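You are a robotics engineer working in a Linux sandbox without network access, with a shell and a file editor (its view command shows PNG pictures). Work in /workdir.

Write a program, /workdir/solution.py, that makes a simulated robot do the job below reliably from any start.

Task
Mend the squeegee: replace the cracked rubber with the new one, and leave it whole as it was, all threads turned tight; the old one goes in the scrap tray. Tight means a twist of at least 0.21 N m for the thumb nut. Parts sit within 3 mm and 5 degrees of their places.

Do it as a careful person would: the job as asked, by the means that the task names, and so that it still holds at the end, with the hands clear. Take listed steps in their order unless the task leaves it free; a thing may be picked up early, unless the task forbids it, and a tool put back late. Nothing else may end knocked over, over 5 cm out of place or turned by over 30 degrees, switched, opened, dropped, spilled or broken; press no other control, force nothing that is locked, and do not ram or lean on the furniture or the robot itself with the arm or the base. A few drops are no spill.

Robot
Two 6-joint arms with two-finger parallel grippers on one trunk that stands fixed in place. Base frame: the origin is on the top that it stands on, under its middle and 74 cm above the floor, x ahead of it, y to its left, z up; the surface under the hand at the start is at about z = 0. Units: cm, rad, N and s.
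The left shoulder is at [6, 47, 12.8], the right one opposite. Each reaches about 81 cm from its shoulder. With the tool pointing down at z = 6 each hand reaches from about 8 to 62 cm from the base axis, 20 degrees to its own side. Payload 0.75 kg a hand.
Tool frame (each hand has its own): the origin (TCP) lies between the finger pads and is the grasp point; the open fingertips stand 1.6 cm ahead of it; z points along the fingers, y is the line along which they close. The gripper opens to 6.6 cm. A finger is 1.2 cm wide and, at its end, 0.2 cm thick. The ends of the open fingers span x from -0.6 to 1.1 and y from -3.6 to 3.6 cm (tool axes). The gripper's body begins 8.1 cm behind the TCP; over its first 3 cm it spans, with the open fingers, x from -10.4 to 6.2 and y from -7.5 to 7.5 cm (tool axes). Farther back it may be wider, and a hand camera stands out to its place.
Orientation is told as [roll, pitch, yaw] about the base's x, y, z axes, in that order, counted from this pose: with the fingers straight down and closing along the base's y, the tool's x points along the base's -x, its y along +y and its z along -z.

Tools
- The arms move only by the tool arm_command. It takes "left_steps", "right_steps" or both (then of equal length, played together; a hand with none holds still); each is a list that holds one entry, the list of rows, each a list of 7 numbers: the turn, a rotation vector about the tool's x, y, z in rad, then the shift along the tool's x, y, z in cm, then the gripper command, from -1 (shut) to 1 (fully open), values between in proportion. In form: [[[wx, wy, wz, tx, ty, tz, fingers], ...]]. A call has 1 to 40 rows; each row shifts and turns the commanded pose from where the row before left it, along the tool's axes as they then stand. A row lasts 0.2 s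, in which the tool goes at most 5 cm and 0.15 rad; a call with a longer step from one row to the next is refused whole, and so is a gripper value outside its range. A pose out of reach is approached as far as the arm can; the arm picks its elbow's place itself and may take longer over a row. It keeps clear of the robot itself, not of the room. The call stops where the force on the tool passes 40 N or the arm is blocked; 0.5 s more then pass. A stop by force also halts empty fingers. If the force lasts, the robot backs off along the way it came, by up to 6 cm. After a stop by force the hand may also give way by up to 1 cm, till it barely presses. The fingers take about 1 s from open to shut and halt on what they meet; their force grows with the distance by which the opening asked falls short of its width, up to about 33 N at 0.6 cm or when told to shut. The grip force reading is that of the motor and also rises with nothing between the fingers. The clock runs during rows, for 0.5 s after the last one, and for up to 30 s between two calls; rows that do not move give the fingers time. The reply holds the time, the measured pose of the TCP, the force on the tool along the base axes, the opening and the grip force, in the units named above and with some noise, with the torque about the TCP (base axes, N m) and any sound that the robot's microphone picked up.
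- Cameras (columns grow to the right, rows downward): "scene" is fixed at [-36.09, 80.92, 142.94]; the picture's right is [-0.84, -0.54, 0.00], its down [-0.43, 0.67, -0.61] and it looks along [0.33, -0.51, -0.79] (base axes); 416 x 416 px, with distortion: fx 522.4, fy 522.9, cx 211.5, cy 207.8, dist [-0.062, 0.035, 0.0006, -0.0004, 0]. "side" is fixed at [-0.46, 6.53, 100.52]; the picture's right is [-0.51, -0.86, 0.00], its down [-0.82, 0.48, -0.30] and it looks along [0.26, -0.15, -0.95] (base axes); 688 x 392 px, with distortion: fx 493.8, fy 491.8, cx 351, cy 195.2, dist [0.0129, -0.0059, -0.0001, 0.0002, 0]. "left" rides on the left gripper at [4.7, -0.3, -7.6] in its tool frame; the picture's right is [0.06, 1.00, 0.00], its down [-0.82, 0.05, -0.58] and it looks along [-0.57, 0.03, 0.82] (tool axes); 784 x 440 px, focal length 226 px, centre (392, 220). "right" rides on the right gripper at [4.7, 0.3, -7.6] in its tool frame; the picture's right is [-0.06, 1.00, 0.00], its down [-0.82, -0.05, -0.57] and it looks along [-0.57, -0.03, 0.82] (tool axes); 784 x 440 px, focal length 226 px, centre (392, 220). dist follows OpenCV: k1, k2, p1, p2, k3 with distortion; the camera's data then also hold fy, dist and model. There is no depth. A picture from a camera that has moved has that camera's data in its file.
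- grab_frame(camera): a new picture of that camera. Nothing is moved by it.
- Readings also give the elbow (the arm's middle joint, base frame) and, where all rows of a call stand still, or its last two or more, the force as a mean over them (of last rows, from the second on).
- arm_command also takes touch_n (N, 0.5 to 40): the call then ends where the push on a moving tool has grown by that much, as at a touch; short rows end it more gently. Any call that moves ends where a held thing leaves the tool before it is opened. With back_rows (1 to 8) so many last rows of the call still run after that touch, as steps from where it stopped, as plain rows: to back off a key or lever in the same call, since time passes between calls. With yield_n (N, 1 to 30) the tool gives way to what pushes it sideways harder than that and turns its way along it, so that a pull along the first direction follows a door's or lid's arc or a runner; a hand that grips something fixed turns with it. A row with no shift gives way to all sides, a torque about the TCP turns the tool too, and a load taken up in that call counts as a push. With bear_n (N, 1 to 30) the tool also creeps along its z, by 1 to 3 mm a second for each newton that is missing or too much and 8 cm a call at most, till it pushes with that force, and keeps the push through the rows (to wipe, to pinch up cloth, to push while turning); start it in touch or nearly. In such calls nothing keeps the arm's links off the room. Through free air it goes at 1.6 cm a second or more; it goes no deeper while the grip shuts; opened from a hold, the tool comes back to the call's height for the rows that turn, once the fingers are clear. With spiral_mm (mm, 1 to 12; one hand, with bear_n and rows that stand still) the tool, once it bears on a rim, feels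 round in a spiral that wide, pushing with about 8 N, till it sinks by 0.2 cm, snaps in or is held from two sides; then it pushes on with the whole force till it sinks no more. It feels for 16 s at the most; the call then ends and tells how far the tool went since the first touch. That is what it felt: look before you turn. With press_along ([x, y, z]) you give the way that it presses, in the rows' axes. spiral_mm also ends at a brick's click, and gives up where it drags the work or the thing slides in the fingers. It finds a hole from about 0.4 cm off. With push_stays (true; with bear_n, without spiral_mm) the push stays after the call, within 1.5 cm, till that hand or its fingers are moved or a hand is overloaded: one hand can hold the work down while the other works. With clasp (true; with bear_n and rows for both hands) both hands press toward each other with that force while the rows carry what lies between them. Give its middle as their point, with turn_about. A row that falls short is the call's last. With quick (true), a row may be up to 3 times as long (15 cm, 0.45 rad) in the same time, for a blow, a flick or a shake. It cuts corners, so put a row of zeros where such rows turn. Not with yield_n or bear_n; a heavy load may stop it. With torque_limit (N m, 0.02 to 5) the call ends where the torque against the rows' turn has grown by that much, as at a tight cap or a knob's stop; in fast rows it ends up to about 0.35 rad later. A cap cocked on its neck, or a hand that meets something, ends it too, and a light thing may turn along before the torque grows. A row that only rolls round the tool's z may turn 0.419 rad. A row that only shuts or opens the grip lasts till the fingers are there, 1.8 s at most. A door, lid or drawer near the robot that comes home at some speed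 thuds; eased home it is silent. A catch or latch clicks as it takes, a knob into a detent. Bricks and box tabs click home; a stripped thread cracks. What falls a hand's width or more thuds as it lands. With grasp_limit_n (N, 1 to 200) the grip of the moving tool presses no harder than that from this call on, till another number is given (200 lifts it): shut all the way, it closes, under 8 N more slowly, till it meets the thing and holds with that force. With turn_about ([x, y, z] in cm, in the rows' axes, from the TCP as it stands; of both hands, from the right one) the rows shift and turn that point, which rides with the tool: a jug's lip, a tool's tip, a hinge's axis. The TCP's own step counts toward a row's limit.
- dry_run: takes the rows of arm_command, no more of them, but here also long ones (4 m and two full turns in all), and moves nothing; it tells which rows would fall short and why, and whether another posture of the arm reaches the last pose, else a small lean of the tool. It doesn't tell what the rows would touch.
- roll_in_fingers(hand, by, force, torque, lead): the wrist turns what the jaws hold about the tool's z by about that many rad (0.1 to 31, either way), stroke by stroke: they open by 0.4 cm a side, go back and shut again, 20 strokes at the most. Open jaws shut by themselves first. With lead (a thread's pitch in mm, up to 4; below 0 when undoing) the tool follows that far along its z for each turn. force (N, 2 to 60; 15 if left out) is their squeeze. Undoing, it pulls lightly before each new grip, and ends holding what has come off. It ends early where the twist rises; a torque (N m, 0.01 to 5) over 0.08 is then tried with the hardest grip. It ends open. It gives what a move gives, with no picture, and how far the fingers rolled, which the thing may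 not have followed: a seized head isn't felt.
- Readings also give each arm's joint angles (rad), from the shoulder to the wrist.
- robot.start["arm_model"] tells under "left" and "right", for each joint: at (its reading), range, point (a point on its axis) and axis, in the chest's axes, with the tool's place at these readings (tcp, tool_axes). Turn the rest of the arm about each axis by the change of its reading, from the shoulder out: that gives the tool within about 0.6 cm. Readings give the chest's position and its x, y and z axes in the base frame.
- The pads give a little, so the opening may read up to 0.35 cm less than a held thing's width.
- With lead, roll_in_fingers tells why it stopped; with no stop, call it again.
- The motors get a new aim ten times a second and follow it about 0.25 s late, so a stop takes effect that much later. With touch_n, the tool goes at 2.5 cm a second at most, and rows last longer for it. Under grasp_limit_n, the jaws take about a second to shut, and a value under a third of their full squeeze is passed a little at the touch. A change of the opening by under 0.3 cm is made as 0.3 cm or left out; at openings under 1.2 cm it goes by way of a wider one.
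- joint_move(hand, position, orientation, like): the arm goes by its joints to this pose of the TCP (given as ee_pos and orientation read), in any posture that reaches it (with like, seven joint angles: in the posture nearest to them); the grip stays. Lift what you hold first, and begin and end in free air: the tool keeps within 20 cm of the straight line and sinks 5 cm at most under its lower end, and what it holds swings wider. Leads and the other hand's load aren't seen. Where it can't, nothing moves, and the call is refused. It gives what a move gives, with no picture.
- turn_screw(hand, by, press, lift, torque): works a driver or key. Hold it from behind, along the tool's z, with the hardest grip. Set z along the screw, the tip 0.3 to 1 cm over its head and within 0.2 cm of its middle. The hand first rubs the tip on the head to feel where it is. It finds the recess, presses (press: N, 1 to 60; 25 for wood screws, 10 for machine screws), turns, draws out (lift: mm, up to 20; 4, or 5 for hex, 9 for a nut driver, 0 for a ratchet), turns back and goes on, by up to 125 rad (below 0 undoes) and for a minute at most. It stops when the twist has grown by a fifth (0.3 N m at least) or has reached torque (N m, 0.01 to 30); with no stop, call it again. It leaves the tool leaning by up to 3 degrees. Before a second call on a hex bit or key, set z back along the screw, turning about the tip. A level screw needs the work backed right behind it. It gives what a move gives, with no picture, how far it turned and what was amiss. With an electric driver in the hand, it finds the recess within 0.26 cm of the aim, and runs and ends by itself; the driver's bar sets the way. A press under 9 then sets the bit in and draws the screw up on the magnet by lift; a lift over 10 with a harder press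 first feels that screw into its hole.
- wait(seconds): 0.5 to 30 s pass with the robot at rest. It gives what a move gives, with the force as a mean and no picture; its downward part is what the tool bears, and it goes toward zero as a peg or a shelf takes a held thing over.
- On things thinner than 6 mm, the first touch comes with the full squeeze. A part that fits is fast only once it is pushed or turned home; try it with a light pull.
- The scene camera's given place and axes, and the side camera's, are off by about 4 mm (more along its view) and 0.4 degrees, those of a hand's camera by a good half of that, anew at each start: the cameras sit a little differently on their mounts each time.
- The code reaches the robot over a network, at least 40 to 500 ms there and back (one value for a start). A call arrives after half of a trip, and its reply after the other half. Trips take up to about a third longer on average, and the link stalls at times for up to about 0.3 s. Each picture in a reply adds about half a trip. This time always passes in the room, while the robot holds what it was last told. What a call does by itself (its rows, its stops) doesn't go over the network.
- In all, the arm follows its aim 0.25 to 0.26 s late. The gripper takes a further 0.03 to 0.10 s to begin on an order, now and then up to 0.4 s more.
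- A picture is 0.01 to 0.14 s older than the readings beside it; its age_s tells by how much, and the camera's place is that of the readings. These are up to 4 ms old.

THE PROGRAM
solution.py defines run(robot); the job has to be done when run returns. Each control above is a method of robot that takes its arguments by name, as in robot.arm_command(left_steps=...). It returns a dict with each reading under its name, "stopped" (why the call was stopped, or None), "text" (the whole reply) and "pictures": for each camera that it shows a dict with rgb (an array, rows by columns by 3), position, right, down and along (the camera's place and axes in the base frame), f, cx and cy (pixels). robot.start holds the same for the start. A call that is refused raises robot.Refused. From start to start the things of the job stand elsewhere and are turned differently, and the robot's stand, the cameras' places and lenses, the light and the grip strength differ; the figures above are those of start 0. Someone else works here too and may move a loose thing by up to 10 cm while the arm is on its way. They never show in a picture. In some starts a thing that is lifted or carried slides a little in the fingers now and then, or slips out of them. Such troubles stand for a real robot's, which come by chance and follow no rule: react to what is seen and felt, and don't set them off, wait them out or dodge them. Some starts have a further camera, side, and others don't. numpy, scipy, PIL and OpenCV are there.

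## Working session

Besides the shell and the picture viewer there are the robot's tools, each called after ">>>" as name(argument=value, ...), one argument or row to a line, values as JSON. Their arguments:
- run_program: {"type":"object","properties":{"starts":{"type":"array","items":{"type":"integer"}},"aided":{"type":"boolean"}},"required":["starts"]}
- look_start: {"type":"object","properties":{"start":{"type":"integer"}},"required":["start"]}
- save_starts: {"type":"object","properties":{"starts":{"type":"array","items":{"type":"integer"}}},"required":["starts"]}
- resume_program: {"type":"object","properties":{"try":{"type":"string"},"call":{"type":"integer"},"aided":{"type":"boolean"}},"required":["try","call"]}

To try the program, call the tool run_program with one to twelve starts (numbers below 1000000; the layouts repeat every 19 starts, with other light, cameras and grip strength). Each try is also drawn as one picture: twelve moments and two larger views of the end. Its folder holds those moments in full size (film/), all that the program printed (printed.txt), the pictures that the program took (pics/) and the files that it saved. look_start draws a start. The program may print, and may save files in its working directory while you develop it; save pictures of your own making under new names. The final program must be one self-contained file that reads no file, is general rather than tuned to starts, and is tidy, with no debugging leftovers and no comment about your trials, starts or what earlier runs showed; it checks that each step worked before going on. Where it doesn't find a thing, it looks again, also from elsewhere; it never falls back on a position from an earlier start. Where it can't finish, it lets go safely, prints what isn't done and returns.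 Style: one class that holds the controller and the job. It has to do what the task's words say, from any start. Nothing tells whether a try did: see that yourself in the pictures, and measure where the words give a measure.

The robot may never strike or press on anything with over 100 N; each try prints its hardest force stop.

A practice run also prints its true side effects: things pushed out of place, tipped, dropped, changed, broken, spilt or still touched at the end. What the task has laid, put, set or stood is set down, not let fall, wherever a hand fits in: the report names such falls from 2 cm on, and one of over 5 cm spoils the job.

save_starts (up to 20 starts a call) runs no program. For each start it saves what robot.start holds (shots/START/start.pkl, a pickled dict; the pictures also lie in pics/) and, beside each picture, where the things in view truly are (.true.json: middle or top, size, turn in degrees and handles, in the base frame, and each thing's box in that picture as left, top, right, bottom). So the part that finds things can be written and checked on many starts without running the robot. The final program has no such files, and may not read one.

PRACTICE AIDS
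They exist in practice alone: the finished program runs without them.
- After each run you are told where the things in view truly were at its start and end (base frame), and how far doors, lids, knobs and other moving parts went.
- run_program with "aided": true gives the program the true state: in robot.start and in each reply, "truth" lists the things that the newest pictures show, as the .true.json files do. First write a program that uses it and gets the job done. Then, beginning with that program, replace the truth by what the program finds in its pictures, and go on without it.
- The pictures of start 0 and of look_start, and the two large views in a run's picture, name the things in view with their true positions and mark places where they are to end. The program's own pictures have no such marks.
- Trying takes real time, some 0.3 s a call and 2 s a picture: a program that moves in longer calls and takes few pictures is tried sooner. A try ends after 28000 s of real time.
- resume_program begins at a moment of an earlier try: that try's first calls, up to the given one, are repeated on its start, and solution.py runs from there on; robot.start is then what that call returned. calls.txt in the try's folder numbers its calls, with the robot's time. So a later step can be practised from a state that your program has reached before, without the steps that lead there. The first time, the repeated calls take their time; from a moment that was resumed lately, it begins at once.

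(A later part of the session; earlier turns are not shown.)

```bash
cd /workdir && sed -n 1,290p src/f_job.py
```

```text
    # ------------------------------------------------------------ planning

    def grip_pose(self, name, yaw):
        """The tool's pose for gripping a part in its middle, with a heading as near to `yaw` as it allows."""
        part, form = self.where(name), self.bodies[name].shape
        turn, tips = yaw - yaw_of(part), form.tips + 0.7 * abs(part[2, 1])  # if it leans, one finger stands lower
        return part @ downward((0, 0, TIP + tips), turn if form.round else turn - wrap(turn, np.pi))

    def goals(self, name):
        """The poses in which a part may end."""
        if name == "old":
            return [self.where("tray") @ flat(0, 0, TRAY_FLOOR, turn) for turn in (0, np.pi)]
        return [self.where("handle") @ SEATS[name] @ flat(yaw=turn) for turn in (TURNS if name in NUTS else [0])]

    def strain(self, arm, tool):
        """A cost for working near the limits of an arm's reach."""
        return shortfall(self.ease_at(arm, tool), EASY, 0.3)

    def effort(self, arm, tool):
        """A small cost that prefers, of equally easy ways, the one nearest to where a hand is."""
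        roll = wrap(self.bearing(arm, *tool[:2, 3]) - heading(tool))
        distance = np.linalg.norm(tool[:2, 3] - self.where(arm.name)[:2, 3])
        return 0.01 * distance + 0.1 * abs(roll - arm.side * arm.angles[5])

    def in_others(self, name, points):
        """Whether any of these points lie within another part than this one."""
        return any(in_solid(self.bodies[other].shape, carry(inverse(self.where(other)), points)).any()
                   for other in SHAPES if other != name)

    def hindrance(self, name, tool):
        """A cost for fingers that would come down on or just beside another part, and for like grips that failed."""
        across = SWEPT + (0, self.bodies[name].shape.width / 2, 0)
        swept = np.r_[across, across * (1, -1, 1)]
        hit, grazed = (self.in_others(name, carry(tool, swept * (spread, 1, 1))) for spread in (1, 2))
        alike = [np.linalg.norm(untwist(inverse(tool) @ failed) * [1, 1, 1, 3, 3, 3]) < 2
                 for failed in self.failed_grips[name]]
        return max(30 * hit, 8 * grazed) + 6 * sum(alike)

    def plan(self, name, goals):
        """The easiest way to take a part, and whether that grip gets it to a goal without setting it down."""
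        part, ways = self.where(name), []
        form = self.bodies[name].shape
        turns, shifts = TURNS if form.round else (0, np.pi), [0] if name in NUTS else (0, -3, 3, -6, 6, -7.5, 7.5)
        flank = form.edges["point"][:, 2].max() if abs(form.tipped) > 40 else form.top
        lifts = np.arange(0, flank - form.tips - 0.3, 0.25)
        for arm, turn, shift, lift in product(self.arms.values(), turns, shifts, lifts):
            tool = self.grip_pose(name, yaw_of(part) + turn) @ frame((shift, 0, -lift))
            start = self.strain(arm, tool) + self.effort(arm, tool) + self.hindrance(name, tool)
            end = min((self.strain(arm, goal @ inverse(part) @ tool) for goal in goals), default=0.0)
            start, end = start + abs(shift) + 10 * lift, end + abs(shift) * bool(goals)
            ways.append(Record(arm=arm, tool=tool, start=start, end=end))
        by_halves = min(way.end for way in ways) + 8
        way = min(ways, key=lambda way: way.start + min(way.end, by_halves))
        return way, way.end < by_halves

    def room_map(self):
        """For each cell of the top: its distance from the known things and from any others that show."""
        cells = np.dstack([CELLS, np.zeros(CELLS.shape[:2])])
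        gaps = [box_distance(carry(inverse(self.where(name)), cells), self.footprint(name))
                - 10 * (name in self.missing) for name in SHAPES if self.on(name) is None and name in self.seen]
        gaps += [np.linalg.norm(CELLS - (x, y), axis=-1) - radius for x, y, radius in POSTS]
        if self.board is not None:
            under_board = (-BOARD_WIDTH / 2, BOARD_WIDTH / 2, 0, BOARD_DEPTH)
            gaps.append(box_distance(carry(inverse(self.board), cells), under_board) - 4.0)
        room = np.min(gaps, axis=0)
        strange = np.any([not_bare(view) for view in self.fixed_views()], axis=0) & (room > 4)
        strange = cv2.morphologyEx(strange.astype(np.uint8), cv2.MORPH_OPEN, np.ones((4, 4), np.uint8))
        return np.minimum(room, cv2.distanceTransform(1 - strange, cv2.DIST_L2, 5) * CELL).astype(np.float32)

    def free_spot(self, arm, name, goals):
        """A free place on the top for the held part, from which it can be taken on to one of the goals."""
        room, part, tool = self.room_map(), self.where(name), self.where(arm.name)
        turn, best, (x, y) = heading(tool) - yaw_of(part), (np.inf, None), CELLS[::2, ::2].transpose(2, 0, 1)
        half = int(LENGTH / 2 / CELL) + 1
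        around = np.stack(np.meshgrid(*[np.arange(-half, half + 1) * CELL] * 2, [0.0], indexing="ij"), -1)[:, :, 0]
        ends = [(max(self.ease(other, *carry(goal, (0, 0, TIP)), yaw_of(goal) + flip) for goal in goals), other, flip)
                for other in self.arms.values() for flip in (0, np.pi) if goals] or [(EASY, arm, turn)]
        onward = [(other, flip) for end, other, flip in ends if end >= min(max(end[0] for end in ends), ENOUGH)]
        spans = [np.hypot(x - each.shoulder[0], y - each.shoulder[1]) for each in self.arms.values()]
        shared = np.max(spans, axis=0) < ARM_SPAN + 2
        general = 0.1 * np.hypot(x - part[0, 3], y - part[1, 3]) + np.maximum(12 - x, 0) + 1.5 * shared
        for change in np.arange(-12, 12) * np.pi / 12:
            yaw = yaw_of(part) + change
            covered = (box_distance(carry(flat(yaw=-yaw), around), SHAPES[name].box) < 0.1).astype(np.uint8)
            dx, dy, _ = carry(flat(yaw=change), tool[:3, 3] - part[:3, 3])
            ease = np.minimum(self.ease(arm, x + dx, y + dy, TIP, yaw + turn),
                              np.max([self.ease(other, x, y, TIP, yaw + flip) for other, flip in onward], axis=0))
            cost = (general + 0.5 * abs(change) + shortfall(cv2.erode(room, covered)[::2, ::2], 4.0, 1.5)
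                    + shortfall(ease, EASY, 1.2) / 2)
            cell = np.unravel_index(cost.argmin(), cost.shape)
            best = min(best, (cost[cell], flat(x[cell], y[cell], yaw=yaw)), key=lambda spot: spot[0])
        return best[1]

    def tipping_spot(self, arm):
        """A free place on the top for a nut, with room for the hand to lean both ways across the arm."""
        (x, y), here = CELLS[::2, ::2].transpose(2, 0, 1), self.where(arm.name)
        yaw = self.bearing(arm, x, y) + np.pi / 2
        steps = np.arange(-15, 19, 3.0)[:, None, None]
        xs, ys = x + steps * np.cos(yaw), y + steps * np.sin(yaw)
        room = sample(self.room_map(), np.stack([ys - CELLS[0, 0, 1], xs - CELLS[0, 0, 0]], -1) / CELL).min(0)
        cost = (shortfall(room, 8.0, 5.0) + shortfall(self.ease(arm, xs, ys, TIP, yaw).min(0), 2 * EASY, 1.2)
                + 0.1 * np.hypot(x - here[0, 3], y - here[1, 3]) + np.maximum(12 - xs.min(0), 0))
        cell = np.unravel_index(cost.argmin(), cost.shape)
        return flat(x[cell], y[cell], yaw=yaw[cell])

    # ------------------------------------------------------------ taking and putting

    def overlook(self, arm, name, yaw):
        """Look at a part from above; if it has been moved, the plan has to be made anew."""
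        root, before, tipped = self.root(name), self.where(name), self.tipped(name)
        self.hover(arm, root, yaw)
        if not self.sight(arm, root):
            self.miss_part(root)
        change = untwist(inverse(before) @ self.where(name))
        turned = abs(change[5]) > 1 and not self.bodies[name].shape.round
        if np.linalg.norm(change[:2]) > 4 or turned or abs(self.tipped(name) - tipped) > 25:
            raise Trouble(f"the {LABELS[root]} has been moved")

    def approach(self, arm, name, yaw, offset=np.eye(4)):
        """Bring the open fingers round a part, with that offset from the plain grip."""
        self.open_for(arm, name)
        self.overlook(arm, name, yaw)
        self.travel(arm, self.grip_pose(name, yaw) @ offset)
        for height in (3.5, 0.0):
            self.reach(arm, raised(self.grip_pose(name, yaw) @ offset, height), 0.25)
            self.track(arm, name)
        self.reach(arm, self.grip_pose(name, yaw) @ offset, 0.15)
        if self.miss(arm, self.grip_pose(name, yaw) @ offset) > 0.5:
            raise Trouble(f"the fingers don't get round the {LABELS[name]}")

    def push_clear(self, name):
        """Push a fallen bar along its length if the fingers don't fit round it where it lies."""
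        if name in NUTS or name not in self.fallen or self.hindrance(name, self.plan(name, [])[0].tool) < 10:
            return

        def axis(*places):
            points = [(x, 0, SHAPES[name].middle - 0.2) for x in places]
            return carry(self.where(name) @ self.bodies[name].shape.lie, points)

        def stroke(sign, yaw):
            ends = axis(-sign * (LENGTH / 2 + 2.0), sign * (PUSH - LENGTH / 2))
            return [downward(point + TIP * UP, yaw) for point in ends]

        def cost(arm, sign, yaw):
            later = flat(*(axis(sign * (PUSH + 7.0)) - axis(0.0))[0]) @ self.grip_pose(name, yaw)
            beyond = sign * np.r_[-LENGTH / 2 - np.linspace(0.5, 3.0, 6), LENGTH / 2 + np.linspace(0.5, PUSH, 10)]
            return (sum(self.strain(arm, tool) for tool in [*stroke(sign, yaw), later])
                    + self.hindrance(name, later) + 40 * self.in_others(name, axis(*beyond)))

        along = yaw_of(self.where(name))
        arm, sign, yaw = min(product(self.arms.values(), (1, -1), (along, along + np.pi)), key=lambda way: cost(*way))
        self.set_gap(arm, FULL_GAP)
        self.overlook(arm, name, yaw)
        start, end = stroke(sign, yaw)
        self.set_gap(arm, 0.0)
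        self.travel(arm, start)
        self.reach(arm, raised(start, 3.5), 0.25)
        self.move(arm, start, 0.7)
        self.move(arm, end, 0.7, touching=True)
        self.bodies[name].pose = self.where(name) @ flat(sign * PUSH)
        self.loosen(name, 1.0)
        self.rise(arm)
        self.set_gap(arm, FULL_GAP)
        self.overlook(arm, name, yaw)

    def take(self, arm, name, tool):
        root, yaw = self.root(name), heading(tool)
        self.failed_grips[name].append(tool)
        self.approach(arm, name, yaw, inverse(self.grip_pose(name, yaw)) @ tool)
        self.shut_on(arm, name)
        self.failed_grips[name].clear()
        self.hold(arm, name)
        gripped, lift = self.where(arm.name), STUD_TOP + 1.0 - self.where(name)[2, 3]
        self.move(arm, raised(gripped, lift), 0.7)
        self.loosen(root, 0.3)
        self.check_hold(arm, name)
        if root == "handle" and self.handle_hangs(arm, lift):
            self.move(arm, gripped, 0.5, touching=True)
            self.let_go(arm, name)
            self.assume(name, "handle", SEATS[name])
            raise Trouble(f"the {LABELS[name]} has jammed on the studs")

    def handle_hangs(self, arm, lift):
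        """Whether the handle has come up with a part that was lifted that far off it."""
        view, hanging = self.view_from(arm), (SHAPES["handle"], raised(self.where("handle"), lift), ASKEW)
        stayed, came = (self.match(arm, view, "handle", guess) for guess in (None, hanging))
        return agreement(came, "handle") > agreement(stayed, "handle") + AGREED

    def hold(self, arm, name):
        body = self.bodies[name]
        if body.shape.round:
            body.pose = body.pose @ flat(yaw=heading(self.where(arm.name)) - yaw_of(self.where(name)))
        self.hand_over(name, arm.name)
        self.fallen.discard(name)
        if name in ("old", "new") and not self.tipped(name):
            self.bodies[name].shape = rubber(SHAPES[name].paint, min(arm.gap + 0.05, RUBBER_WIDTH))

    def check_hold(self, arm, name):
        if not self.grips(arm, name):
            raise Trouble(f"the {LABELS[name]} has slipped out")
        self.shows(arm, name)

    def tool_for(self, name, pose):
        """The tool's pose that puts the held part at this pose."""
        return pose @ inverse(self.bodies[name].pose)

    def set_down(self, arm, name, pose, parent=None):
        self.travel(arm, self.tool_for(name, pose))
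        self.check_hold(arm, name)
        self.reach(arm, self.tool_for(name, raised(pose, 1.2)), 0.3)
        self.move(arm, self.tool_for(name, raised(pose, -0.1)), 0.5, touching=True)
        self.let_go(arm, name)
        lying = flat(*self.where(name)[:2, 3], pose[2, 3], yaw_of(self.where(name)))
        self.assume(name, parent, inverse(self.where(parent)) @ lying if parent else lying)
        self.seen.add(name)
        self.rise(arm)
        self.check_place(arm, name)

    def check_place(self, arm, name):
        """Look whether a part lies where it was put, even if the handle or the tray has shifted with it."""
        if self.bodies[name].shape.steady:
            if self.shows(arm, name) or self.on(name) and self.sight(arm, self.on(name)) and self.shows(arm, name):
                return
        self.lose(name)
        raise Trouble(f"the {LABELS[name]} doesn't lie where it was put")

    def set_aside(self, arm, name, goals=()):
        """Put the held part on a free place; if it is held on edge, lean it so that it comes to lie flat."""
        needs_room = name in NUTS and (self.tipped(name) or self.bodies[name].pose[2, 2] > -0.9)
        spot = self.tipping_spot(arm) if needs_room else self.free_spot(arm, name, goals)
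        if arm.gap < 0.65 * SHAPES[name].width:
            spot = spot @ twist(np.array([0, 0, 0.4, -0.5 * np.sign(self.tipped(name)), 0, 0]))
        self.set_down(arm, name, spot)

    def peek(self, arm, name, root, goal):
        """With a part in the hand, look past it at where it is to go."""
        tool, view = self.tool_for(name, raised(goal, STUD_TOP + 2.5 - goal[2, 3])), self.view_from(arm)

        def merit(pose):
            bodies = self.stage(arm, root)
            bodies[arm.name].pose = pose
            edges = outline(view, bodies)
            along, across = (((edges.owner != name) & (edges.lengthwise == way)).sum() for way in (True, False))
            return min(along, 25) + min(across, 80) - 4 * np.linalg.norm(pose[:2, 3] - tool[:2, 3])

        shifts = [(2.0, 0.0, 0.0)] if name in NUTS else product((4.0, 7.0), (-7.0, -4.0, 4.0, 7.0), [0.0])
        self.travel(arm, max((self.near(arm, tool @ frame(shift)) for shift in shifts), key=merit))
        self.check_hold(arm, name)
        if not self.sight(arm, root):
            self.miss_part(root)

    def easiest_goal(self, arm, name):
        tools = [self.tool_for(name, goal) for goal in self.goals(name)]
        return int(np.argmin([self.strain(arm, tool) + self.effort(arm, tool) for tool in tools]))

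    def lay_in_tray(self, arm, name):
        choice = self.easiest_goal(arm, name)
        self.peek(arm, name, "tray", self.goals(name)[choice])
        self.set_down(arm, name, self.goals(name)[choice], "tray")

    def is_under(self, arm, name, height):
        """Look whether the held part has got under that height at its studs."""
        self.loosen("handle", 0.1)
        self.track(arm, name, root="handle")
        holes = [(0, 0, 0)] if name in NUTS else [(x, 0, 0) for x in (-STUD_X, STUD_X)]
        return carry(inverse(self.where("handle")) @ self.where(name), holes)[:, 2].max() < height

    def sinks(self, arm, name, at):
        """Lower the held part over the studs; if it lands on their tops, push it, then feel round for its holes."""
        for height in (STUD_TOP - 0.55, STUD_TOP - 0.9):
            self.move(arm, at(height), 0.25, touching=True)
            if not self.is_under(arm, name, height + 0.3):
                self.press(arm, 1.1)
                return self.is_under(arm, name, STUD_TOP - 0.45) or self.feels_on(arm, name)
        return True

    def feels_on(self, arm, name):
        """Feel round in a spiral with the held part, and look whether it has gone over the studs."""
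        before = self.where(arm.name)
        self.play_rows(arm, [np.zeros(6)] * 3, arm.aim, bear_n=4, spiral_mm=4)
        dragged = (self.where(arm.name) - before)[:2, 3]
        if np.linalg.norm(dragged) > 0.4:
            self.bodies["handle"].pose = flat(*dragged) @ self.where("handle")
        self.loosen("handle", 0.3)
        return self.is_under(arm, name, STUD_TOP - 0.6)

    def slip_on(self, arm, name):
        """Line the held part's holes up with the studs, lower it over them, and let it go on its seat."""
        choice = self.easiest_goal(arm, name)
```

```bash
cd /workdir && sed -n 291,560p src/f_job.py
```

```text
        def at(height):
            goal = self.goals(name)[choice]
            return self.tool_for(name, raised(goal, height - goal[2, 3]))

        for _ in range(2):
            self.peek(arm, name, "handle", self.goals(name)[choice])
            self.travel(arm, at(STUD_TOP))
            self.reach(arm, at(STUD_TOP + 0.8), 0.2)
            for _ in range(5):
                self.track(arm, "handle", name)
                if self.miss(arm, at(STUD_TOP + 0.3)) < 0.07:
                    break
                self.reach(arm, at(STUD_TOP + 0.3), 0.06)
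            if self.sinks(arm, name, at):
                break
        else:
            raise Trouble(f"the {LABELS[name]} doesn't go over the studs")
        height = THREAD_TOP if name in NUTS else SEATS[name][2, 3]
        self.move(arm, raised(self.where(arm.name), height - 0.05 - self.where(name)[2, 3]), 0.5, touching=True)
        self.let_go(arm, name)
        self.assume(name, "handle", raised(SEATS[name], height - SEATS[name][2, 3]))
        self.loosen("handle", 0.3)
        self.rise(arm)
        self.check_place(arm, name)

    def take_off(self, name):
        self.push_clear(name)
        way, _ = self.plan(name, [])
        self.take(way.arm, name, way.tool)
        self.set_aside(way.arm, name)
        return way.arm

    def deliver(self, name):
        """Take a part to where it belongs, or half way if no arm reaches both places."""
        place = "tray" if name == "old" else "handle"
        self.push_clear(name)
        way, direct = self.plan(name, self.goals(name))
        while direct and place not in way.arm.knows:
            self.overlook(way.arm, place, self.bearing(way.arm, *self.where(place)[:2, 3]))
            way, direct = self.plan(name, self.goals(name))
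        self.take(way.arm, name, way.tool)
        if not direct:
            self.set_aside(way.arm, name, self.goals(name))
        elif name == "old":
            self.lay_in_tray(way.arm, name)
        else:
            self.slip_on(way.arm, name)

    # ------------------------------------------------------------ the thumb nuts

    def turn_over(self, nut):
        """Take a toppled nut to where there is room, and tip it back onto its collar by quarter turns."""
        arm = self.take_off(nut)
        while self.tipped(nut) in (90, 180):
            spot = self.where(nut)
            self.take(arm, nut, self.grip_pose(nut, yaw_of(spot)) @ LEANING)
            held, next_form = self.bodies[nut], toppled(SHAPES[nut], self.tipped(nut) - 90)
            held.pose = held.rest = held.pose @ held.shape.lie @ inverse(next_form.lie)
            held.shape = next_form
            self.set_down(arm, nut, spot)
        self.overlook(arm, nut, heading(self.where(arm.name)))

    def stroke_range(self, nut):
        """The arm that turns a nut best, and the wrist angles between which its hand is clear of the posts."""
        (x, y, z), ways = self.where(nut)[:3, 3], []
        rolls = np.linspace(-ROLL_RANGE, ROLL_RANGE, 58)
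        for arm in self.arms.values():
            bearing = self.bearing(arm, x, y)
            gaps = self.clearance(arm, x, y, z + TIP, bearing - rolls)
            clear = gaps >= min(0.0, np.median(gaps))
            runs = np.split(np.arange(len(rolls)), np.flatnonzero(np.diff(clear)) + 1)
            run = max(runs, key=lambda run: clear[run].sum())
            stretch = np.linalg.norm(np.array([x, y, z + TIP + WRIST]) - arm.shoulder)
            score = min(ARM_SPAN - stretch, EASY) * 2 + np.ptp(rolls[run])
            ways.append((score - self.effort(arm, downward((x, y, z), bearing)), arm, rolls[run[0]], rolls[run[-1]]))
        return max(ways, key=lambda way: way[0])[1:]

    def heading_for(self, arm, nut, roll):
        return self.bearing(arm, *self.where(nut)[:2, 3]) - roll - arm.side * arm.error[5]

    def regrip(self, arm, nut, roll):
        """Let the nut go, roll the wrist back to this angle, and centre the fingers on the nut again."""
        self.let_go(arm, nut)
        self.roll_to(arm, roll)
        self.loosen("handle", 0.3)
        self.track(arm, nut, "handle")
        self.reach(arm, self.grip_pose(nut, heading(self.where(arm.name))), 0.13)

    def height_of(self, nut):
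        return self.bodies[nut].pose[2, 3]

    def unscrew(self, nut):
        """Turn a nut off its stud and set it aside. Bearing down keeps the handle from turning with it."""
        arm, low, high = self.stroke_range(nut)
        self.approach(arm, nut, self.heading_for(arm, nut, high))
        self.tightenings[nut] = 0
        expected, loose = 0.0, self.height_of(nut) > CLAMP_TOP + 0.1
        for strokes in range(15 + int(60 / (high - low))):
            expected, yaw = max(expected, self.height_of(nut)), yaw_of(self.where("handle"))
            self.shut_on(arm, nut)
            if strokes == 0 and expected > THREAD_TOP - 0.1 and self.comes_off(arm, nut):
                return self.set_aside(arm, nut)
            self.press(arm, 0.35 if loose else 0.9)
            stuck = self.roll_to(arm, low, torque_limit=0.2) if loose else self.roll_to(arm, high - 0.7, 0.1)
            expected += (high - arm.side * arm.angles[5]) * PITCH / (2 * np.pi)
            if expected > THREAD_TOP + 0.07 and self.comes_off(arm, nut):
                return self.set_aside(arm, nut)
            self.regrip(arm, nut, high)
            loose = not stuck and abs(wrap(yaw_of(self.where("handle")) - yaw)) < 0.2
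        raise Trouble(f"the {LABELS[nut]} doesn't come off")

    def comes_off(self, arm, nut):
        """Lift the gripped nut a little; if the handle comes along, go back down."""
        tool, on_stud = self.where(arm.name), self.bodies[nut].pose
        self.hold(arm, nut)
        self.move(arm, raised(tool, 0.8), 0.4, touching=True)
        self.loosen("handle", 0.3)
        fit = self.match(arm, self.view_from(arm), "handle")
        if min(agreement(fit, nut), agreement(fit, "handle")) > AGREED:
            if (inverse(placed(fit.bodies, "handle")) @ placed(fit.bodies, nut))[2, 3] > on_stud[2, 3] + 0.35:
                self.accept(arm, fit)
                self.move(arm, raised(self.where(arm.name), 1.2), 0.5)
                return True
        self.move(arm, tool, 0.4, touching=True)
        self.assume(nut, "handle", on_stud)
        return False

    def screw_down(self, nut):
        """Run a nut down its stud and turn it tight."""
        arm, low, high = self.stroke_range(nut)
        self.approach(arm, nut, self.heading_for(arm, nut, low))
        seated, first = self.tightenings[nut] > 0, self.height_of(nut) - CLAMP_TOP
        for strokes in range(15 + int(60 / (high - low))):
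            left = self.height_of(nut) - CLAMP_TOP
            if left < -0.3:
                self.lose(nut)
                raise Trouble(f"the {LABELS[nut]} is upside down")
            if left > max(0.25, first + 0.3 - strokes * (high - low) * PITCH / (2 * np.pi)):
                self.unscrew(nut)
                raise Trouble(f"the {LABELS[nut]} didn't run down its stud")
            self.shut_on(arm, nut)
            if seated:
                if self.nip_up(arm, high):
                    self.tightenings[nut] += 1
                    self.let_go(arm, nut)
                    self.loosen("handle", 0.5)
                    return self.rise(arm)
                seated = False
            else:
                depth, pace = (0.25, 0.41) if left > 0.2 else (0.45, 0.15)
                self.press(arm, depth)
                stopped = self.roll_to(arm, high, pace, torque_limit=0.15)
                seated = stopped is not None and left < 0.25
                if not stopped and left > 0.2:
                    arm.drags.append(arm.twist)
            self.regrip(arm, nut, low)
        raise Trouble(f"the {LABELS[nut]} doesn't get tight")

    def nip_up(self, arm, high):
        """Turn on in small steps till the twist, beyond the wrist's own drag, has three times been over the mark."""
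        drag, over = np.mean(arm.drags) if arm.drags else 0.15, 0
        self.press(arm, 0.5)
        for _ in range(16):
            if arm.side * arm.aim[5] > high:
                break
            self.send(arm, [arm.aim + np.r_[np.zeros(5), arm.side * 0.05]] * 2)
            over = over + 1 if arm.twist - drag > TIGHT else 0
            if over == 3:
                return True
        return False

    # ------------------------------------------------------------ the whole job

    def inspect(self, root):
        """Have a last look at the squeegee or the tray, and at each part that belongs there."""
        arm, yaw = self.vantage(root)
        self.set_gap(arm, FULL_GAP)
        self.overlook(arm, root, yaw)
        for name in SHAPES:
            if self.on(name) == root:
                self.track(arm, name)
                if name in NUTS and self.height_of(name) > CLAMP_TOP + 0.15:
                    self.tightenings[name] = 1
                    raise Trouble(f"the {LABELS[name]} stands too high")
        self.unchecked.remove(root)

    def rubbers_over_strip(self):
        """The rubber that has to come off because the strip has fallen at the squeegee and can't be gripped there."""
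        gap = box_distance(carry(inverse(self.where("handle")), self.where("strip")[:3, 3]), self.footprint("handle"))
        stuck = "strip" in self.fallen and gap < 5 and len(self.failed_grips["strip"]) >= 3
        return [rubber for rubber in ("old", "new") if stuck and self.on(rubber) == "handle"]

    def steps_left(self):
        """What remains to be done, in order, as (words, step, part)."""
        steps = []
        if self.on("new") != "handle":
            steps += [("unscrew", self.unscrew, nut) for nut in NUTS if self.on(nut) == "handle"]
            steps += [("take off", self.take_off, "strip")] * (self.on("strip") == "handle")
        steps += [("scrap", self.deliver, "old")] * (self.on("old") != "tray")
        for name in ("new", "strip", *NUTS):
            if self.on(name) != "handle" or self.on("new") != "handle":
                steps.append(("fit", self.deliver, name))
            if name in NUTS and self.tightenings[name] == 0:
                steps.append(("screw down", self.screw_down, name))
        steps += [("tighten again", self.screw_down, nut) for nut in NUTS if self.tightenings[nut] < 2]
        steps += [("check", self.inspect, root) for root in self.unchecked]
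        in_the_way = [name for name in sorted(self.fallen) if self.tipped(name) or steps[0][1:] != (self.deliver, name)]
        return ([("find", self.find, name) for name in self.missing]
                + [("turn over", self.turn_over, nut) for nut in NUTS if self.tipped(nut)]
                + [("take off", self.take_off, rubber) for rubber in self.rubbers_over_strip()]
                + [("pick up", self.take_off, name) for name in in_the_way] + steps)

    def recover(self):
        """After trouble: free the hands, and note what they have dropped."""
        for arm in self.arms.values():
            name = self.held_by(arm)
            if name and self.grips(arm, name):
                self.rise(arm)
                self.set_aside(arm, name)
                continue
            if name:
                self.lose(name)
            if arm.grip == -1:
                self.set_gap(arm, arm.gap + 1.1)
            self.rise(arm)

    def let_down(self):
        """As a last resort: lower what a hand still holds till it rests on whatever is under it, and let it go."""
        for arm in self.arms.values():
            name = self.held_by(arm)
            if name:
                goal = self.angles_for(arm, raised(self.where(arm.name), -self.where(name)[2, 3]), arm.angles)
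                self.send(arm, [arm.angles if goal is None else goal], touch_n=8)
                self.let_go(arm, name)
                self.lose(name)
                self.rise(arm)

    def attempt(self, step, *arguments):
        try:
            step(*arguments)
        except (Trouble, self.robot.Refused, ValueError, cv2.error) as trouble:
            print(f"Trouble: {trouble}.")
            return False
        return True

    def run(self):
        tried = []
        self.attempt(self.survey)
        while self.steps_left() and tried.count(self.steps_left()[0]) < 10:
            tried.append(self.steps_left()[0])
            if not self.attempt(*tried[-1][1:]) and not any(map(self.attempt, [self.recover] * 3 + [self.let_down])):
                break
        for arm in self.arms.values():
            if not self.held_by(arm):
                self.attempt(self.park, arm)
        left = [f"{words} the {LABELS[name]}" for words, _, name in self.steps_left()]
        print("Not done: " + "; ".join(left) + "." if left else "The squeegee is mended.")


def run(robot):
    Mender(robot).run()
```

```bash
cd /workdir && cat src/c_shapes.py && sed -n 150,370p src/d_vision.py
```

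```text
# ---------------------------------------------------------------- shapes of the parts

LENGTH = 18.0
STUD_X, STUD_RADIUS, STUD_TOP = 5.0, 0.3, 4.32
PLATE_TOP, PLATE_FRONT, RIDGE_FRONT, RIDGE_BACK, RIDGE_TOP, RIDGE_ROUND = 0.9, -1.55, 3.5, 8.05, 2.4, 0.45
RUBBER_WIDTH, RUBBER_THICK, RUBBER_HOLE_Y = 5.5, 0.9, 1.39
STRIP_WIDTH, STRIP_THICK = 2.5, 0.8
NUT_RADIUS, NUT_HEIGHT, COLLAR_RADIUS, COLLAR_HEIGHT = 1.385, 1.5, 0.81, 0.5
BAR_HOLE, NUT_HOLE = 0.475, 0.41
PAD = 0.55  # from the fingertips to where their pads take a nut
TRAY_LENGTH, TRAY_WIDTH, TRAY_HEIGHT, TRAY_FLOOR = 23.0, 12.0, 2.5, 0.4
BOARD_WIDTH, BOARD_DEPTH, BOARD_HEIGHT, BOARD_LEAN = 42.0, 19.3, 26.5, 15.0
UP = np.array([0.0, 0.0, 1.0])

# Paints as stretches (from, to, width) in the plane of log(R/G) and log(B/G).
PAINTS = {
    "grey": ((0.02, -0.03), (-0.05, 0.04), 0.07),
    "green": ((-0.38, -0.22), (-1.40, -0.62), 0.12),
    "red": ((0.48, 0.00), (0.95, -0.25), 0.09),
    "brown": ((0.22, -0.17), (0.48, -0.45), 0.09),
    "brass": ((0.15, -0.62), (0.25, -1.30), 0.12),
    "blue": ((-0.16, 0.33), (-0.55, 0.68), 0.10),
}
PAINT_NAMES = list(PAINTS)


# An edge shows where it is an outline. Bright metal mirrors what is round it in its flanks, so of that
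# only the lip of the top face counts, as of a hole.
OUTLINE, LIP, HOLE = range(3)


def rim(points, along, face, other, paint, radius=0.0, kind=OUTLINE):
    """Samples of an edge between two faces; a rounded edge lies `radius` outside them."""
    count = len(points)
    return dict(point=points, along=np.broadcast_to(along, (count, 3)), face=np.broadcast_to(face, (count, 3)),
                other=np.broadcast_to(other, (count, 3)), radius=np.full(count, radius),
                paint=np.full(count, PAINT_NAMES.index(paint)), kind=np.full(count, kind),
                lengthwise=np.full(count, np.array_equal(along, (1, 0, 0))))


def block(low, high, paint, radius=0.0, kind=OUTLINE):
    """A box with its edges."""
    low, high, axes = np.array(low, float), np.array(high, float), np.eye(3)
    ends, rims = (low + radius, high - radius), []
    for a, b, c in ((0, 2, 1), (1, 2, 0), (2, 0, 1))[:3 if kind == OUTLINE else 2]:
        span = ends[1][a] - ends[0][a]
        steps = np.linspace(0.15, span - 0.15, max(2, int(span / 0.3)))
        for i in (0, 1):
            for j in (0, 1):
                corner = axes[a] * ends[0][a] + axes[b] * ends[i][b] + axes[c] * ends[j][c]
                rims.append(rim(corner + steps[:, None] * axes[a], axes[a],
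                                axes[b] * (2 * i - 1), axes[c] * (2 * j - 1), paint, radius, kind))
    shave = radius * 0.3
    return Record(normals=np.r_[axes, -axes], offsets=np.r_[high, -low] - shave, paint=paint, rims=rims, hollow=False)


def circle(count):
    angles = np.arange(count) * 2 * np.pi / count
    return np.c_[np.cos(angles), np.sin(angles), np.zeros(count)]


def peg(x, y, radius, bottom, top, paint, count):
    """An upright metal cylinder with the lips of its ends and its two flanks."""
    out, sides = circle(count), circle(12)
    axis = np.c_[np.full(6, x), np.full(6, y), np.linspace(bottom + 0.2, top - 0.15, 6)]
    rims = [rim(out * radius + (x, y, z), np.cross(UP, out), face, out, paint, kind=LIP)
            for z, face in ((top, UP), (bottom, -UP))]
    rims += [rim(axis, way, np.zeros(3), np.zeros(3), paint, radius) for way in (UP, -UP)]
    return Record(normals=np.r_[sides, [UP, -UP]], paint=paint, rims=rims, hollow=False,
                  offsets=np.r_[sides @ (x, y, 0.0) + radius, top, -bottom])


def shape(solids, holes, box, top):
    """Solids, the round holes (x, y, radius) through them and their footprint, with all edge samples in one table.

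    `tips` tells how high the fingertips stand to grip it, `lie` how it is tipped, `steady` whether it stays so.
    """
    out, paint = circle(20), solids[0].paint
    rims = [edge for solid in solids for edge in solid.rims]
    rims += [rim(out * radius + (x, y, z), np.cross(UP, out), face, -out, paint, kind=HOLE)
             for x, y, radius in holes for z, face in ((top, UP), (0.0, -UP))]
    return Record(solids=solids, box=box, width=box[3] - box[2], top=top, middle=top / 2, paint=paint, round=False,
                  tips=0.17, tipped=0, lie=np.eye(4), steady=True,
                  edges={key: np.concatenate([edge[key] for edge in rims]) for key in rims[0]})


def bar(width, thick, hole_y, paint, kind=OUTLINE):
    return shape([block((-LENGTH / 2, -width / 2, 0), (LENGTH / 2, width / 2, thick), paint, kind=kind)],
                 [(x, hole_y, BAR_HOLE) for x in (-STUD_X, STUD_X)],
                 (-LENGTH / 2, LENGTH / 2, -width / 2, width / 2), thick)


def rubber(paint, width=RUBBER_WIDTH):
    """A rubber, which a grip squashes to a lesser width. The red one's worn lip makes no true outline."""
    made = bar(width, RUBBER_THICK, RUBBER_HOLE_Y * width / RUBBER_WIDTH, paint)
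    _, y, z = made.edges["point"].T
    worn = made.edges["lengthwise"] & (y < 0) & (z > 0) & (paint == "red")
    made.edges = {key: column[~worn] for key, column in made.edges.items()}
    return made


def thumb_nut():
    """A thumb nut that stands on its collar."""
    made = shape([peg(0, 0, NUT_RADIUS, COLLAR_HEIGHT, NUT_HEIGHT, "brass", 48),
                  peg(0, 0, COLLAR_RADIUS, 0, COLLAR_HEIGHT, "brass", 24)],
                 [(0, 0, NUT_HOLE)], (-NUT_RADIUS, NUT_RADIUS) * 2, NUT_HEIGHT)
    made.round, made.middle = True, (COLLAR_HEIGHT + NUT_HEIGHT) / 2
    made.tips = made.middle - PAD
    return made


def toppled(form, degrees):
    """A nut tipped about its y or a bar rolled about its length, in a level frame under its middle."""
    if degrees == 0:
        return form
    turn = twist(np.radians(degrees) * np.eye(6)[4 if form.round else 3]) @ frame((0, 0, -form.middle))
    points = carry(turn, form.edges["point"])
    (x0, y0, z0), (x1, y1, _) = points.min(0), points.max(0)
    lie = frame((0, 0, -z0)) @ turn
    solids = [Record(**{**vars(solid), "normals": solid.normals @ lie[:3, :3].T,
                        "offsets": solid.offsets - solid.normals @ inverse(lie)[:3, 3]}) for solid in form.solids]
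    edges = {**form.edges, **{key: form.edges[key] @ lie[:3, :3].T for key in ("along", "face", "other")},
             "point": points - (0, 0, z0)}
    # A metal flank that is turned up shows its lips, too.
    flanks = {**edges, "face": edges["other"], "other": edges["face"]}
    edges = {key: np.r_[edges[key], flanks[key][edges["lengthwise"] & (edges["kind"] == LIP)]] for key in edges}
    return Record(**{**vars(form), "solids": solids, "edges": edges, "lie": lie, "tipped": degrees,
                     "box": (x0, x1, y0, y1), "width": y1 - y0,
                     "round": form.round and degrees == 180, "steady": form.round and degrees % 90 == 0,
                     "tips": max(-z0 - PAD, 0.25) if form.round else form.tips})


def on_edge(strip):
    """The strip as it stands on a flank. Its faces mirror what is round it, so only the upper flank's lips count."""
    made = toppled(strip, 90)
    x0, x1, y0, y1 = made.box
    standing = block((x0, y0, 0), (x1, y1, STRIP_WIDTH), strip.paint, kind=LIP)
    made.edges = shape([standing], [], made.box, STRIP_WIDTH).edges
    return made


def levelled(form, pose):
    """The toppled form, and its pose, for an upright form that lies at this pose.

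    What tilt the hand can follow stays with the pose: a small one, and some more of a leaning rubber's.
    """
    if form.round:
        degrees, steady = np.degrees(np.arccos(pose[2, 2])), (0, 90, 180)
        pose = pose @ flat(yaw=np.arctan2(-pose[2, 1], -pose[2, 0]))
    else:
        degrees, steady = np.degrees(np.arctan2(pose[2, 1], pose[2, 2])), (0,)
    if form.width == RUBBER_WIDTH and abs(degrees) < 60:
        form = toppled(form, degrees - np.clip(degrees, -25, 25))
    else:
        form = toppled(form, next((angle for angle in steady if abs(angle - degrees) < 18), degrees))
    return form, pose @ inverse(form.lie)


def tray():
    """A tub that narrows toward its floor, so that only its rim makes an outline."""
    x, y = TRAY_LENGTH / 2, TRAY_WIDTH / 2
    tub = block((-x, -y, 0), (x, y, TRAY_HEIGHT), "blue", 0.2)
    tub.rims, tub.hollow = block((-x, -y, TRAY_HEIGHT - 0.4), (x, y, TRAY_HEIGHT), "blue", 0.2).rims, True
    return shape([tub], [], (-x, x, -y, y), TRAY_HEIGHT - 0.5)


def board_rim(inset, count=9):
    """Points round the leaflet's leaning board, that far inside its edge; its frame lies under its front edge."""
    steps, ends = np.meshgrid(np.linspace(-1, 1, count), (-1.0, 1.0))
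    slope = np.array([0.0, BOARD_LEAN, BOARD_HEIGHT]) / 2
    across, up = np.r_[steps, ends].reshape(-1, 1), np.r_[ends, steps].reshape(-1, 1)
    return across * (BOARD_WIDTH / 2 - inset, 0, 0) + slope + up * (slope - inset * unit(slope))


def make_shapes():
    plate = block((-LENGTH / 2, PLATE_FRONT, 0), (LENGTH / 2, RIDGE_BACK - 0.3, PLATE_TOP), "brown")
    ridge = block((-LENGTH / 2, RIDGE_FRONT, 0), (LENGTH / 2, RIDGE_BACK, RIDGE_TOP), "brown", RIDGE_ROUND)
    studs = [peg(x, 0, STUD_RADIUS, PLATE_TOP, STUD_TOP, "grey", 16) for x in (-STUD_X, STUD_X)]
    return {
        "handle": shape([plate, ridge, *studs], [], (-LENGTH / 2, LENGTH / 2, PLATE_FRONT, RIDGE_BACK), RIDGE_TOP),
        "old": rubber("red"),
        "new": rubber("green"),
        "strip": bar(STRIP_WIDTH, STRIP_THICK, 0.0, "grey", LIP),
        "nut0": thumb_nut(),
        "nut1": thumb_nut(),
        "tray": tray(),
    }
    """The edge samples that the camera should see, in its frame, with the paints inside and outside."""
    back = inverse(placed(bodies, "camera"))
    poses = {name: back @ placed(bodies, name) for name, body in bodies.items() if body.shape}
    tables = []
    for name, pose in poses.items():
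        edges = bodies[name].shape.edges
        point = carry(pose, edges["point"])
        along, face, other = (edges[key] @ pose[:3, :3].T for key in ("along", "face", "other"))
        facing, flank, lip = (face * point).sum(1), ~edges["face"].any(1), edges["kind"] != OUTLINE
        out = unit(np.cross(along, point))
        out *= np.where(flank | ((out * np.where(lip[:, None], other, face + other)).sum(1) > 0), 1, -1)[:, None]
        keep = np.where(lip, facing < 0, flank | (facing * (other * point).sum(1) < 0)) & (point[:, 2] > 2)
        tables.append((np.full(keep.sum(), name), (point + out * edges["radius"][:, None])[keep], along[keep],
                       out[keep], edges["paint"][keep], edges["kind"][keep], edges["lengthwise"][keep]))
    owner, point, along, out, inside, kind, lengthwise = (np.concatenate(column) for column in zip(*tables))
    pixel = project(view, point)
    normal = unit(project(view, point + 0.01 * along) - pixel)[:, ::-1] * (1, -1)
    normal *= np.sign(((project(view, point + 0.01 * out) - pixel) * normal).sum(1))[:, None]
    solids, step = [(bodies[name].shape.solids, pose) for name, pose in poses.items()], out * point[:, 2:] / view.fx
    distance = np.linalg.norm(point, axis=1)
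    near, inner = cast(solids, unit(point - 1.5 * step))
    far, outside = cast(solids, unit(point + 1.5 * step))
    keep = (np.minimum(near, far) > distance - np.where(kind == OUTLINE, 0.9, 0.4)) & (inner == inside)
    keep &= (kind != OUTLINE) | (outside != inside)
    keep &= sample(view.clear, pixel[:, None] + np.array([[-2.5], [0.0], [2.5]]) * normal[:, None]).min(1) > 0.99
    return Record(owner=owner[keep], point=point[keep], pixel=pixel[keep], normal=normal[keep],
                  inside=inside[keep], outside=outside[keep], hole=kind[keep] == HOLE, lengthwise=lengthwise[keep])


def find_edges(view, edges, reach):
    """How far along its normal each expected edge lies in the picture, and how clearly it shows."""
    steps = np.arange(-reach - 3, reach + 3.1, 0.5)
    pixels = edges.pixel[:, None] + steps[:, None] * edges.normal[:, None]
    paints, rows = np.array([sample(paint, pixels) for paint in view.paint]), np.arange(len(pixels))
    kernel = np.float32([[1, 1, 1, 1, 0, 0, 0, -1, -1, -1, -1]]) / 4
    colours = sample(view.rgb, pixels)
    darker, fading, falling = (cv2.filter2D(profile, -1, kernel, borderType=cv2.BORDER_REPLICATE) for profile in
                               (np.log(colours + 8), paints[edges.inside, rows], paints[edges.outside, rows]))
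    within = np.roll(paints[edges.inside, rows], 4, axis=1)
    change = np.where((edges.inside == edges.outside)[:, None], np.minimum(2 * abs(darker).max(-1), 0.7) * within,
                      (fading - falling) / 2)
    change = np.where(edges.hole[:, None], np.maximum(np.minimum(1.5 * abs(darker.mean(-1)), 1), fading), change)
    strength = np.linalg.norm(np.gradient(colours, axis=1), axis=-1)
    clear = cv2.erode(sample(view.clear, pixels), np.ones((1, 7), np.uint8)) > 0.99
    score = change * strength / (strength + 8) * clear * (abs(steps) <= reach) * (1 - 0.4 * (steps / reach) ** 2)
    return peak(strength, score, steps)


def fit_scene(view, bodies, free, doubt):
    """Move the free bodies, whose joint covariance is `doubt`, till their outlines meet the picture's edges.

    `free` holds their expected poses. Gives the bodies, their steps from there, the doubt left and the edge samples.
    """
    stiffness = np.linalg.inv(doubt)

    def steps():
        return np.concatenate([untwist(inverse(pose) @ bodies[name].pose) for name, pose in free.items()])

    for reach in (14, 12, 8, 5, 3, 2, 2):
        edges = outline(view, bodies)
        if len(edges.point) == 0:
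            return None
        shift, score = find_edges(view, edges, reach)
        pull = np.column_stack([((project(view, edges.point + 1e-4 * axis) - edges.pixel) * edges.normal).sum(1) / 1e-4
                                for axis in np.eye(3)])
        back, slopes = inverse(placed(bodies, "camera")), []
        for name in free:
            pose = back @ placed(bodies, name)
            riders = [owner for owner in bodies if name in lineage(bodies, owner)]
            sign = np.isin(edges.owner, riders).astype(float) - ("camera" in riders)
            lever = np.cross(edges.point - pose[:3, 3], pull)
            slopes.append(sign[:, None] * np.c_[pull @ pose[:3, :3], lever @ pose[:3, :3]])
        slope = np.hstack(slopes)
        trust, step = np.clip(score * 3 - 0.2, 0, 1) / 0.7 ** 2, np.zeros(len(doubt))
        for scale in np.geomspace(reach, max(0.8, reach / 4), 5):
            weight = trust / (1 + ((shift - slope @ step) / scale) ** 2) ** 2 / max(1.0, scale) ** 2
            firmness = slope.T @ (slope * weight[:, None]) + stiffness
            step = np.linalg.solve(firmness, slope.T @ (weight * shift) - stiffness @ steps())
        for name, part in zip(free, step.reshape(-1, 6)):
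            bodies[name].pose = bodies[name].pose @ twist(part)
    edges.met = (trust > 0.3) & (abs(shift - slope @ step) < 1.2)
    return Record(bodies=bodies, steps=steps(), doubt=np.linalg.inv(firmness), edges=edges)


def agreement(fit, name):
    """The share of the expected edges of a part, with all on it, that were met.

    Of a loose part, the edges along it and those across it count apart, and the least share is given.
    So does the hole of a nut on the top, which tells the way up.
    """
    if fit is None or placed(fit.bodies, name)[2, 3] < -0.3:
        return 0.0
    own = np.isin(fit.edges.owner, [each for each in fit.bodies if name in lineage(fit.bodies, each)])
    body = fit.bodies[name]
    groups = [own] if body.parent == "handle" else [own & fit.edges.lengthwise, own & ~fit.edges.lengthwise]
    if body.parent is None and body.shape.round:
        groups.append(own & fit.edges.hole)
    return min([fit.edges.met[group].mean() for group in groups if group.sum() >= 15], default=0.0) * (own.sum() >= 20)


def support(fit, name):
    """How much speaks for one fit of a part among others: its agreement, weighted by the number of edges met."""
    return agreement(fit, name) * np.sqrt(fit.edges.met.sum()) if fit else 0.0


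# ---------------------------------------------------------------- searching the top

CELL = 0.5
CELLS = np.stack(np.meshgrid(np.arange(-15, 80, CELL), np.arange(-75, 75, CELL), indexing="ij"), -1)


def from_above(view, image, height, cells):
    """A layer of a view as it lies at that height over these cells of the top; zero where they are hidden."""
    local = carry(inverse(view.pose), np.dstack([cells, np.full(cells.shape[:2], height)]))
    ahead = local[..., 2] > 0.3 * np.linalg.norm(local, axis=-1)
    return sample((image * view.clear).astype(np.float32), project(view, local)) * ahead


def evidence_for(view, paint):
    """For each pixel, how much it speaks for (+) or against (-) a paint, or the gleam of a narrow metal face."""
    if paint == "gleam":
        return np.minimum(5 * cv2.morphologyEx(view.light, cv2.MORPH_TOPHAT, np.ones((25, 25), np.uint8)) - 1, 1)
    return (2 * view.paint[PAINT_NAMES.index(paint)] - 1) * (view.light > 3.5)


def window_round(allowed, margin):
    return tuple(slice(max(used.min() - margin, 0), used.max() + margin + 1) for used in np.nonzero(allowed))


def in_range(view):
    """The cells that a camera sees steeply enough."""
    return np.linalg.norm(CELLS - view.pose[:2, 3], axis=-1) < 1.8 * view.pose[2, 3]


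def usual_light(view):
    """How bright the bare top is."""
    light, grey = (from_above(view, layer, 0.0, CELLS) for layer in (view.light, evidence_for(view, "grey")))
    return np.median(light[(grey > 0) & (light > 4) & (np.linalg.norm(CELLS - (25, 0), axis=-1) < 35)])


def not_bare(view):
    """The cells that show neither the bare top nor something as dark as the robot."""
    light, grey = (from_above(view, layer, 0.0, CELLS) for layer in (view.light, evidence_for(view, "grey")))
    return (grey < -0.2) & (light > usual_light(view) - 0.6) & in_range(view)


def search_board(views):
    """The pose at which the rim of the leaflet's board is brighter than what lies round it, and its score."""
    layers = [(view, cv2.dilate(view.light, np.ones((3, 3), np.uint8)), usual_light(view)) for view in views]
    best = (np.array([48.0, 0.0, -np.pi / 2]), 0.0)
    for span, step, inset in (((24, 42, 0.7), (1.5, 1.5, 0.07), 1.6), ((3, 3, 0.1), (0.5, 0.5, 0.02), 0.8)):
        xs, ys, yaws = (np.arange(mid - far, mid + far + 0.01, near) for mid, far, near in zip(best[0], span, step))
        places, best = np.stack(np.meshgrid(xs, ys, [0.0]), -1).reshape(-1, 1, 3), (best[0], 0.0)
        for yaw in yaws:
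            score, rims = 0.0, [places + carry(flat(yaw=yaw), board_rim(side * inset)) for side in (1, -1)]
            for view, paper, usual in layers:
                inside, outside = (sample(image, project(view, carry(inverse(view.pose), points)))
                                   for image, points in zip((paper, view.light), rims))
                score = score + np.clip(inside - np.maximum(outside, usual - 0.1), 0, 0.25).mean(1) * 4 / len(views)
            if score.max() > best[1]:
                best = (np.r_[places[score.argmax(), 0, :2], yaw], score.max())
    return flat(*best[0][:2], yaw=best[0][2]), best[1]


def search(view, patches, allowed):
    """The flat pose, in an allowed cell, at which the patches (paint, height, x0, x1, y0, y1) best explain the view.

    Also gives its score, 1 at best. A patch counts for its paint inside it and against that paint round it.
    """
    half = int((np.abs([patch[2:] for patch in patches]).max() * 1.35 + 2) / CELL)
    x, y = np.meshgrid(*[np.arange(-half, half + 1) * CELL] * 2, indexing="ij")
    cells, allowed = (grid[window_round(allowed, half)] for grid in (CELLS, allowed))
    maps = [from_above(view, evidence_for(view, paint), height, cells) for paint, height, *_ in patches]
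    best = (None, -np.inf)
    symmetric = len(patches) == 1 and sum(patches[0][4:]) == 0
    for yaw in np.arange(45 if symmetric else 90) * np.pi / 45:
        u, v = x * np.cos(yaw) + y * np.sin(yaw), y * np.cos(yaw) - x * np.sin(yaw)
        score, area = 0.0, 0.0
        for evidence, (_, _, x0, x1, y0, y1) in zip(maps, patches):
            outside = np.maximum(np.maximum(x0 - u, u - x1), np.maximum(y0 - v, v - y1))
            inner = np.clip(0.5 - outside / CELL, 0, 1).astype(np.float32)
            border = ((outside > 0.6) & (outside < 2.0)).astype(np.float32)
            score = (score + cv2.filter2D(np.where(evidence > 0, evidence, 0.5 * evidence), -1, inner)
                     - cv2.filter2D(np.maximum(evidence, 0), -1, border))
            area += inner.sum()
        score = np.where(allowed, score / area, -np.inf)
        cell = np.unravel_index(score.argmax(), score.shape)
        if score[cell] > best[1]:
            best = (flat(*cells[cell], yaw=yaw), score[cell])
    return best


def search_holes(view, height, allowed):
    """Like `search`, for a bar as grey as the top: the best pair of dark spots as far apart as the studs."""
    cells, allowed = (cv2.resize(grid[window_round(allowed, 12)].astype(np.float32), None, fx=4, fy=4)
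                      for grid in (CELLS, allowed))
    light, grey = (from_above(view, layer, height, cells)
                   for layer in (view.light, view.paint[PAINT_NAMES.index("grey")]))
    ring = cv2.circle(np.zeros((15, 15), np.uint8), (7, 7), 7, 1)
    depth = np.where((cv2.erode(grey, ring) > 0.3) & (light > 2), cv2.erode(light, ring) - cv2.blur(light, (3, 3)), 0)
    spots = np.argwhere((depth > 0.12) & (depth == cv2.dilate(depth, np.ones((9, 9), np.uint8))))
    best = (None, -np.inf)
    for pair in combinations(spots, 2):
        rows, columns = np.transpose(pair)
        first, second = cells[rows, columns]
        score = min(*depth[rows, columns], 0.6) - (np.linalg.norm(second - first) - 2 * STUD_X) ** 2 / 3
        if score > best[1] and allowed[rows.sum() // 2, columns.sum() // 2] > 0.5:
            best = (flat(*(first + second) / 2, yaw=np.arctan2(*(second - first)[::-1])), score)
    return best


def in_solid(form, points):
    """Which points lie within a shape's solids, or within the walls of a hollow one."""
    return np.any([(points @ solid.normals.T < solid.offsets).all(1)
                   & (not solid.hollow or box_distance(points, form.box) > -1.0) for solid in form.solids], axis=0)


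def box_distance(points, box):
    """How far points lie outside (+) or inside (-) the box (x0, x1, y0, y1), seen from above."""
    x, y = (np.maximum(box[2 * i] - points[..., i], points[..., i] - box[2 * i + 1]) for i in (0, 1))
    return np.hypot(np.maximum(x, 0), np.maximum(y, 0)) + np.minimum(np.maximum(x, y), 0)
```

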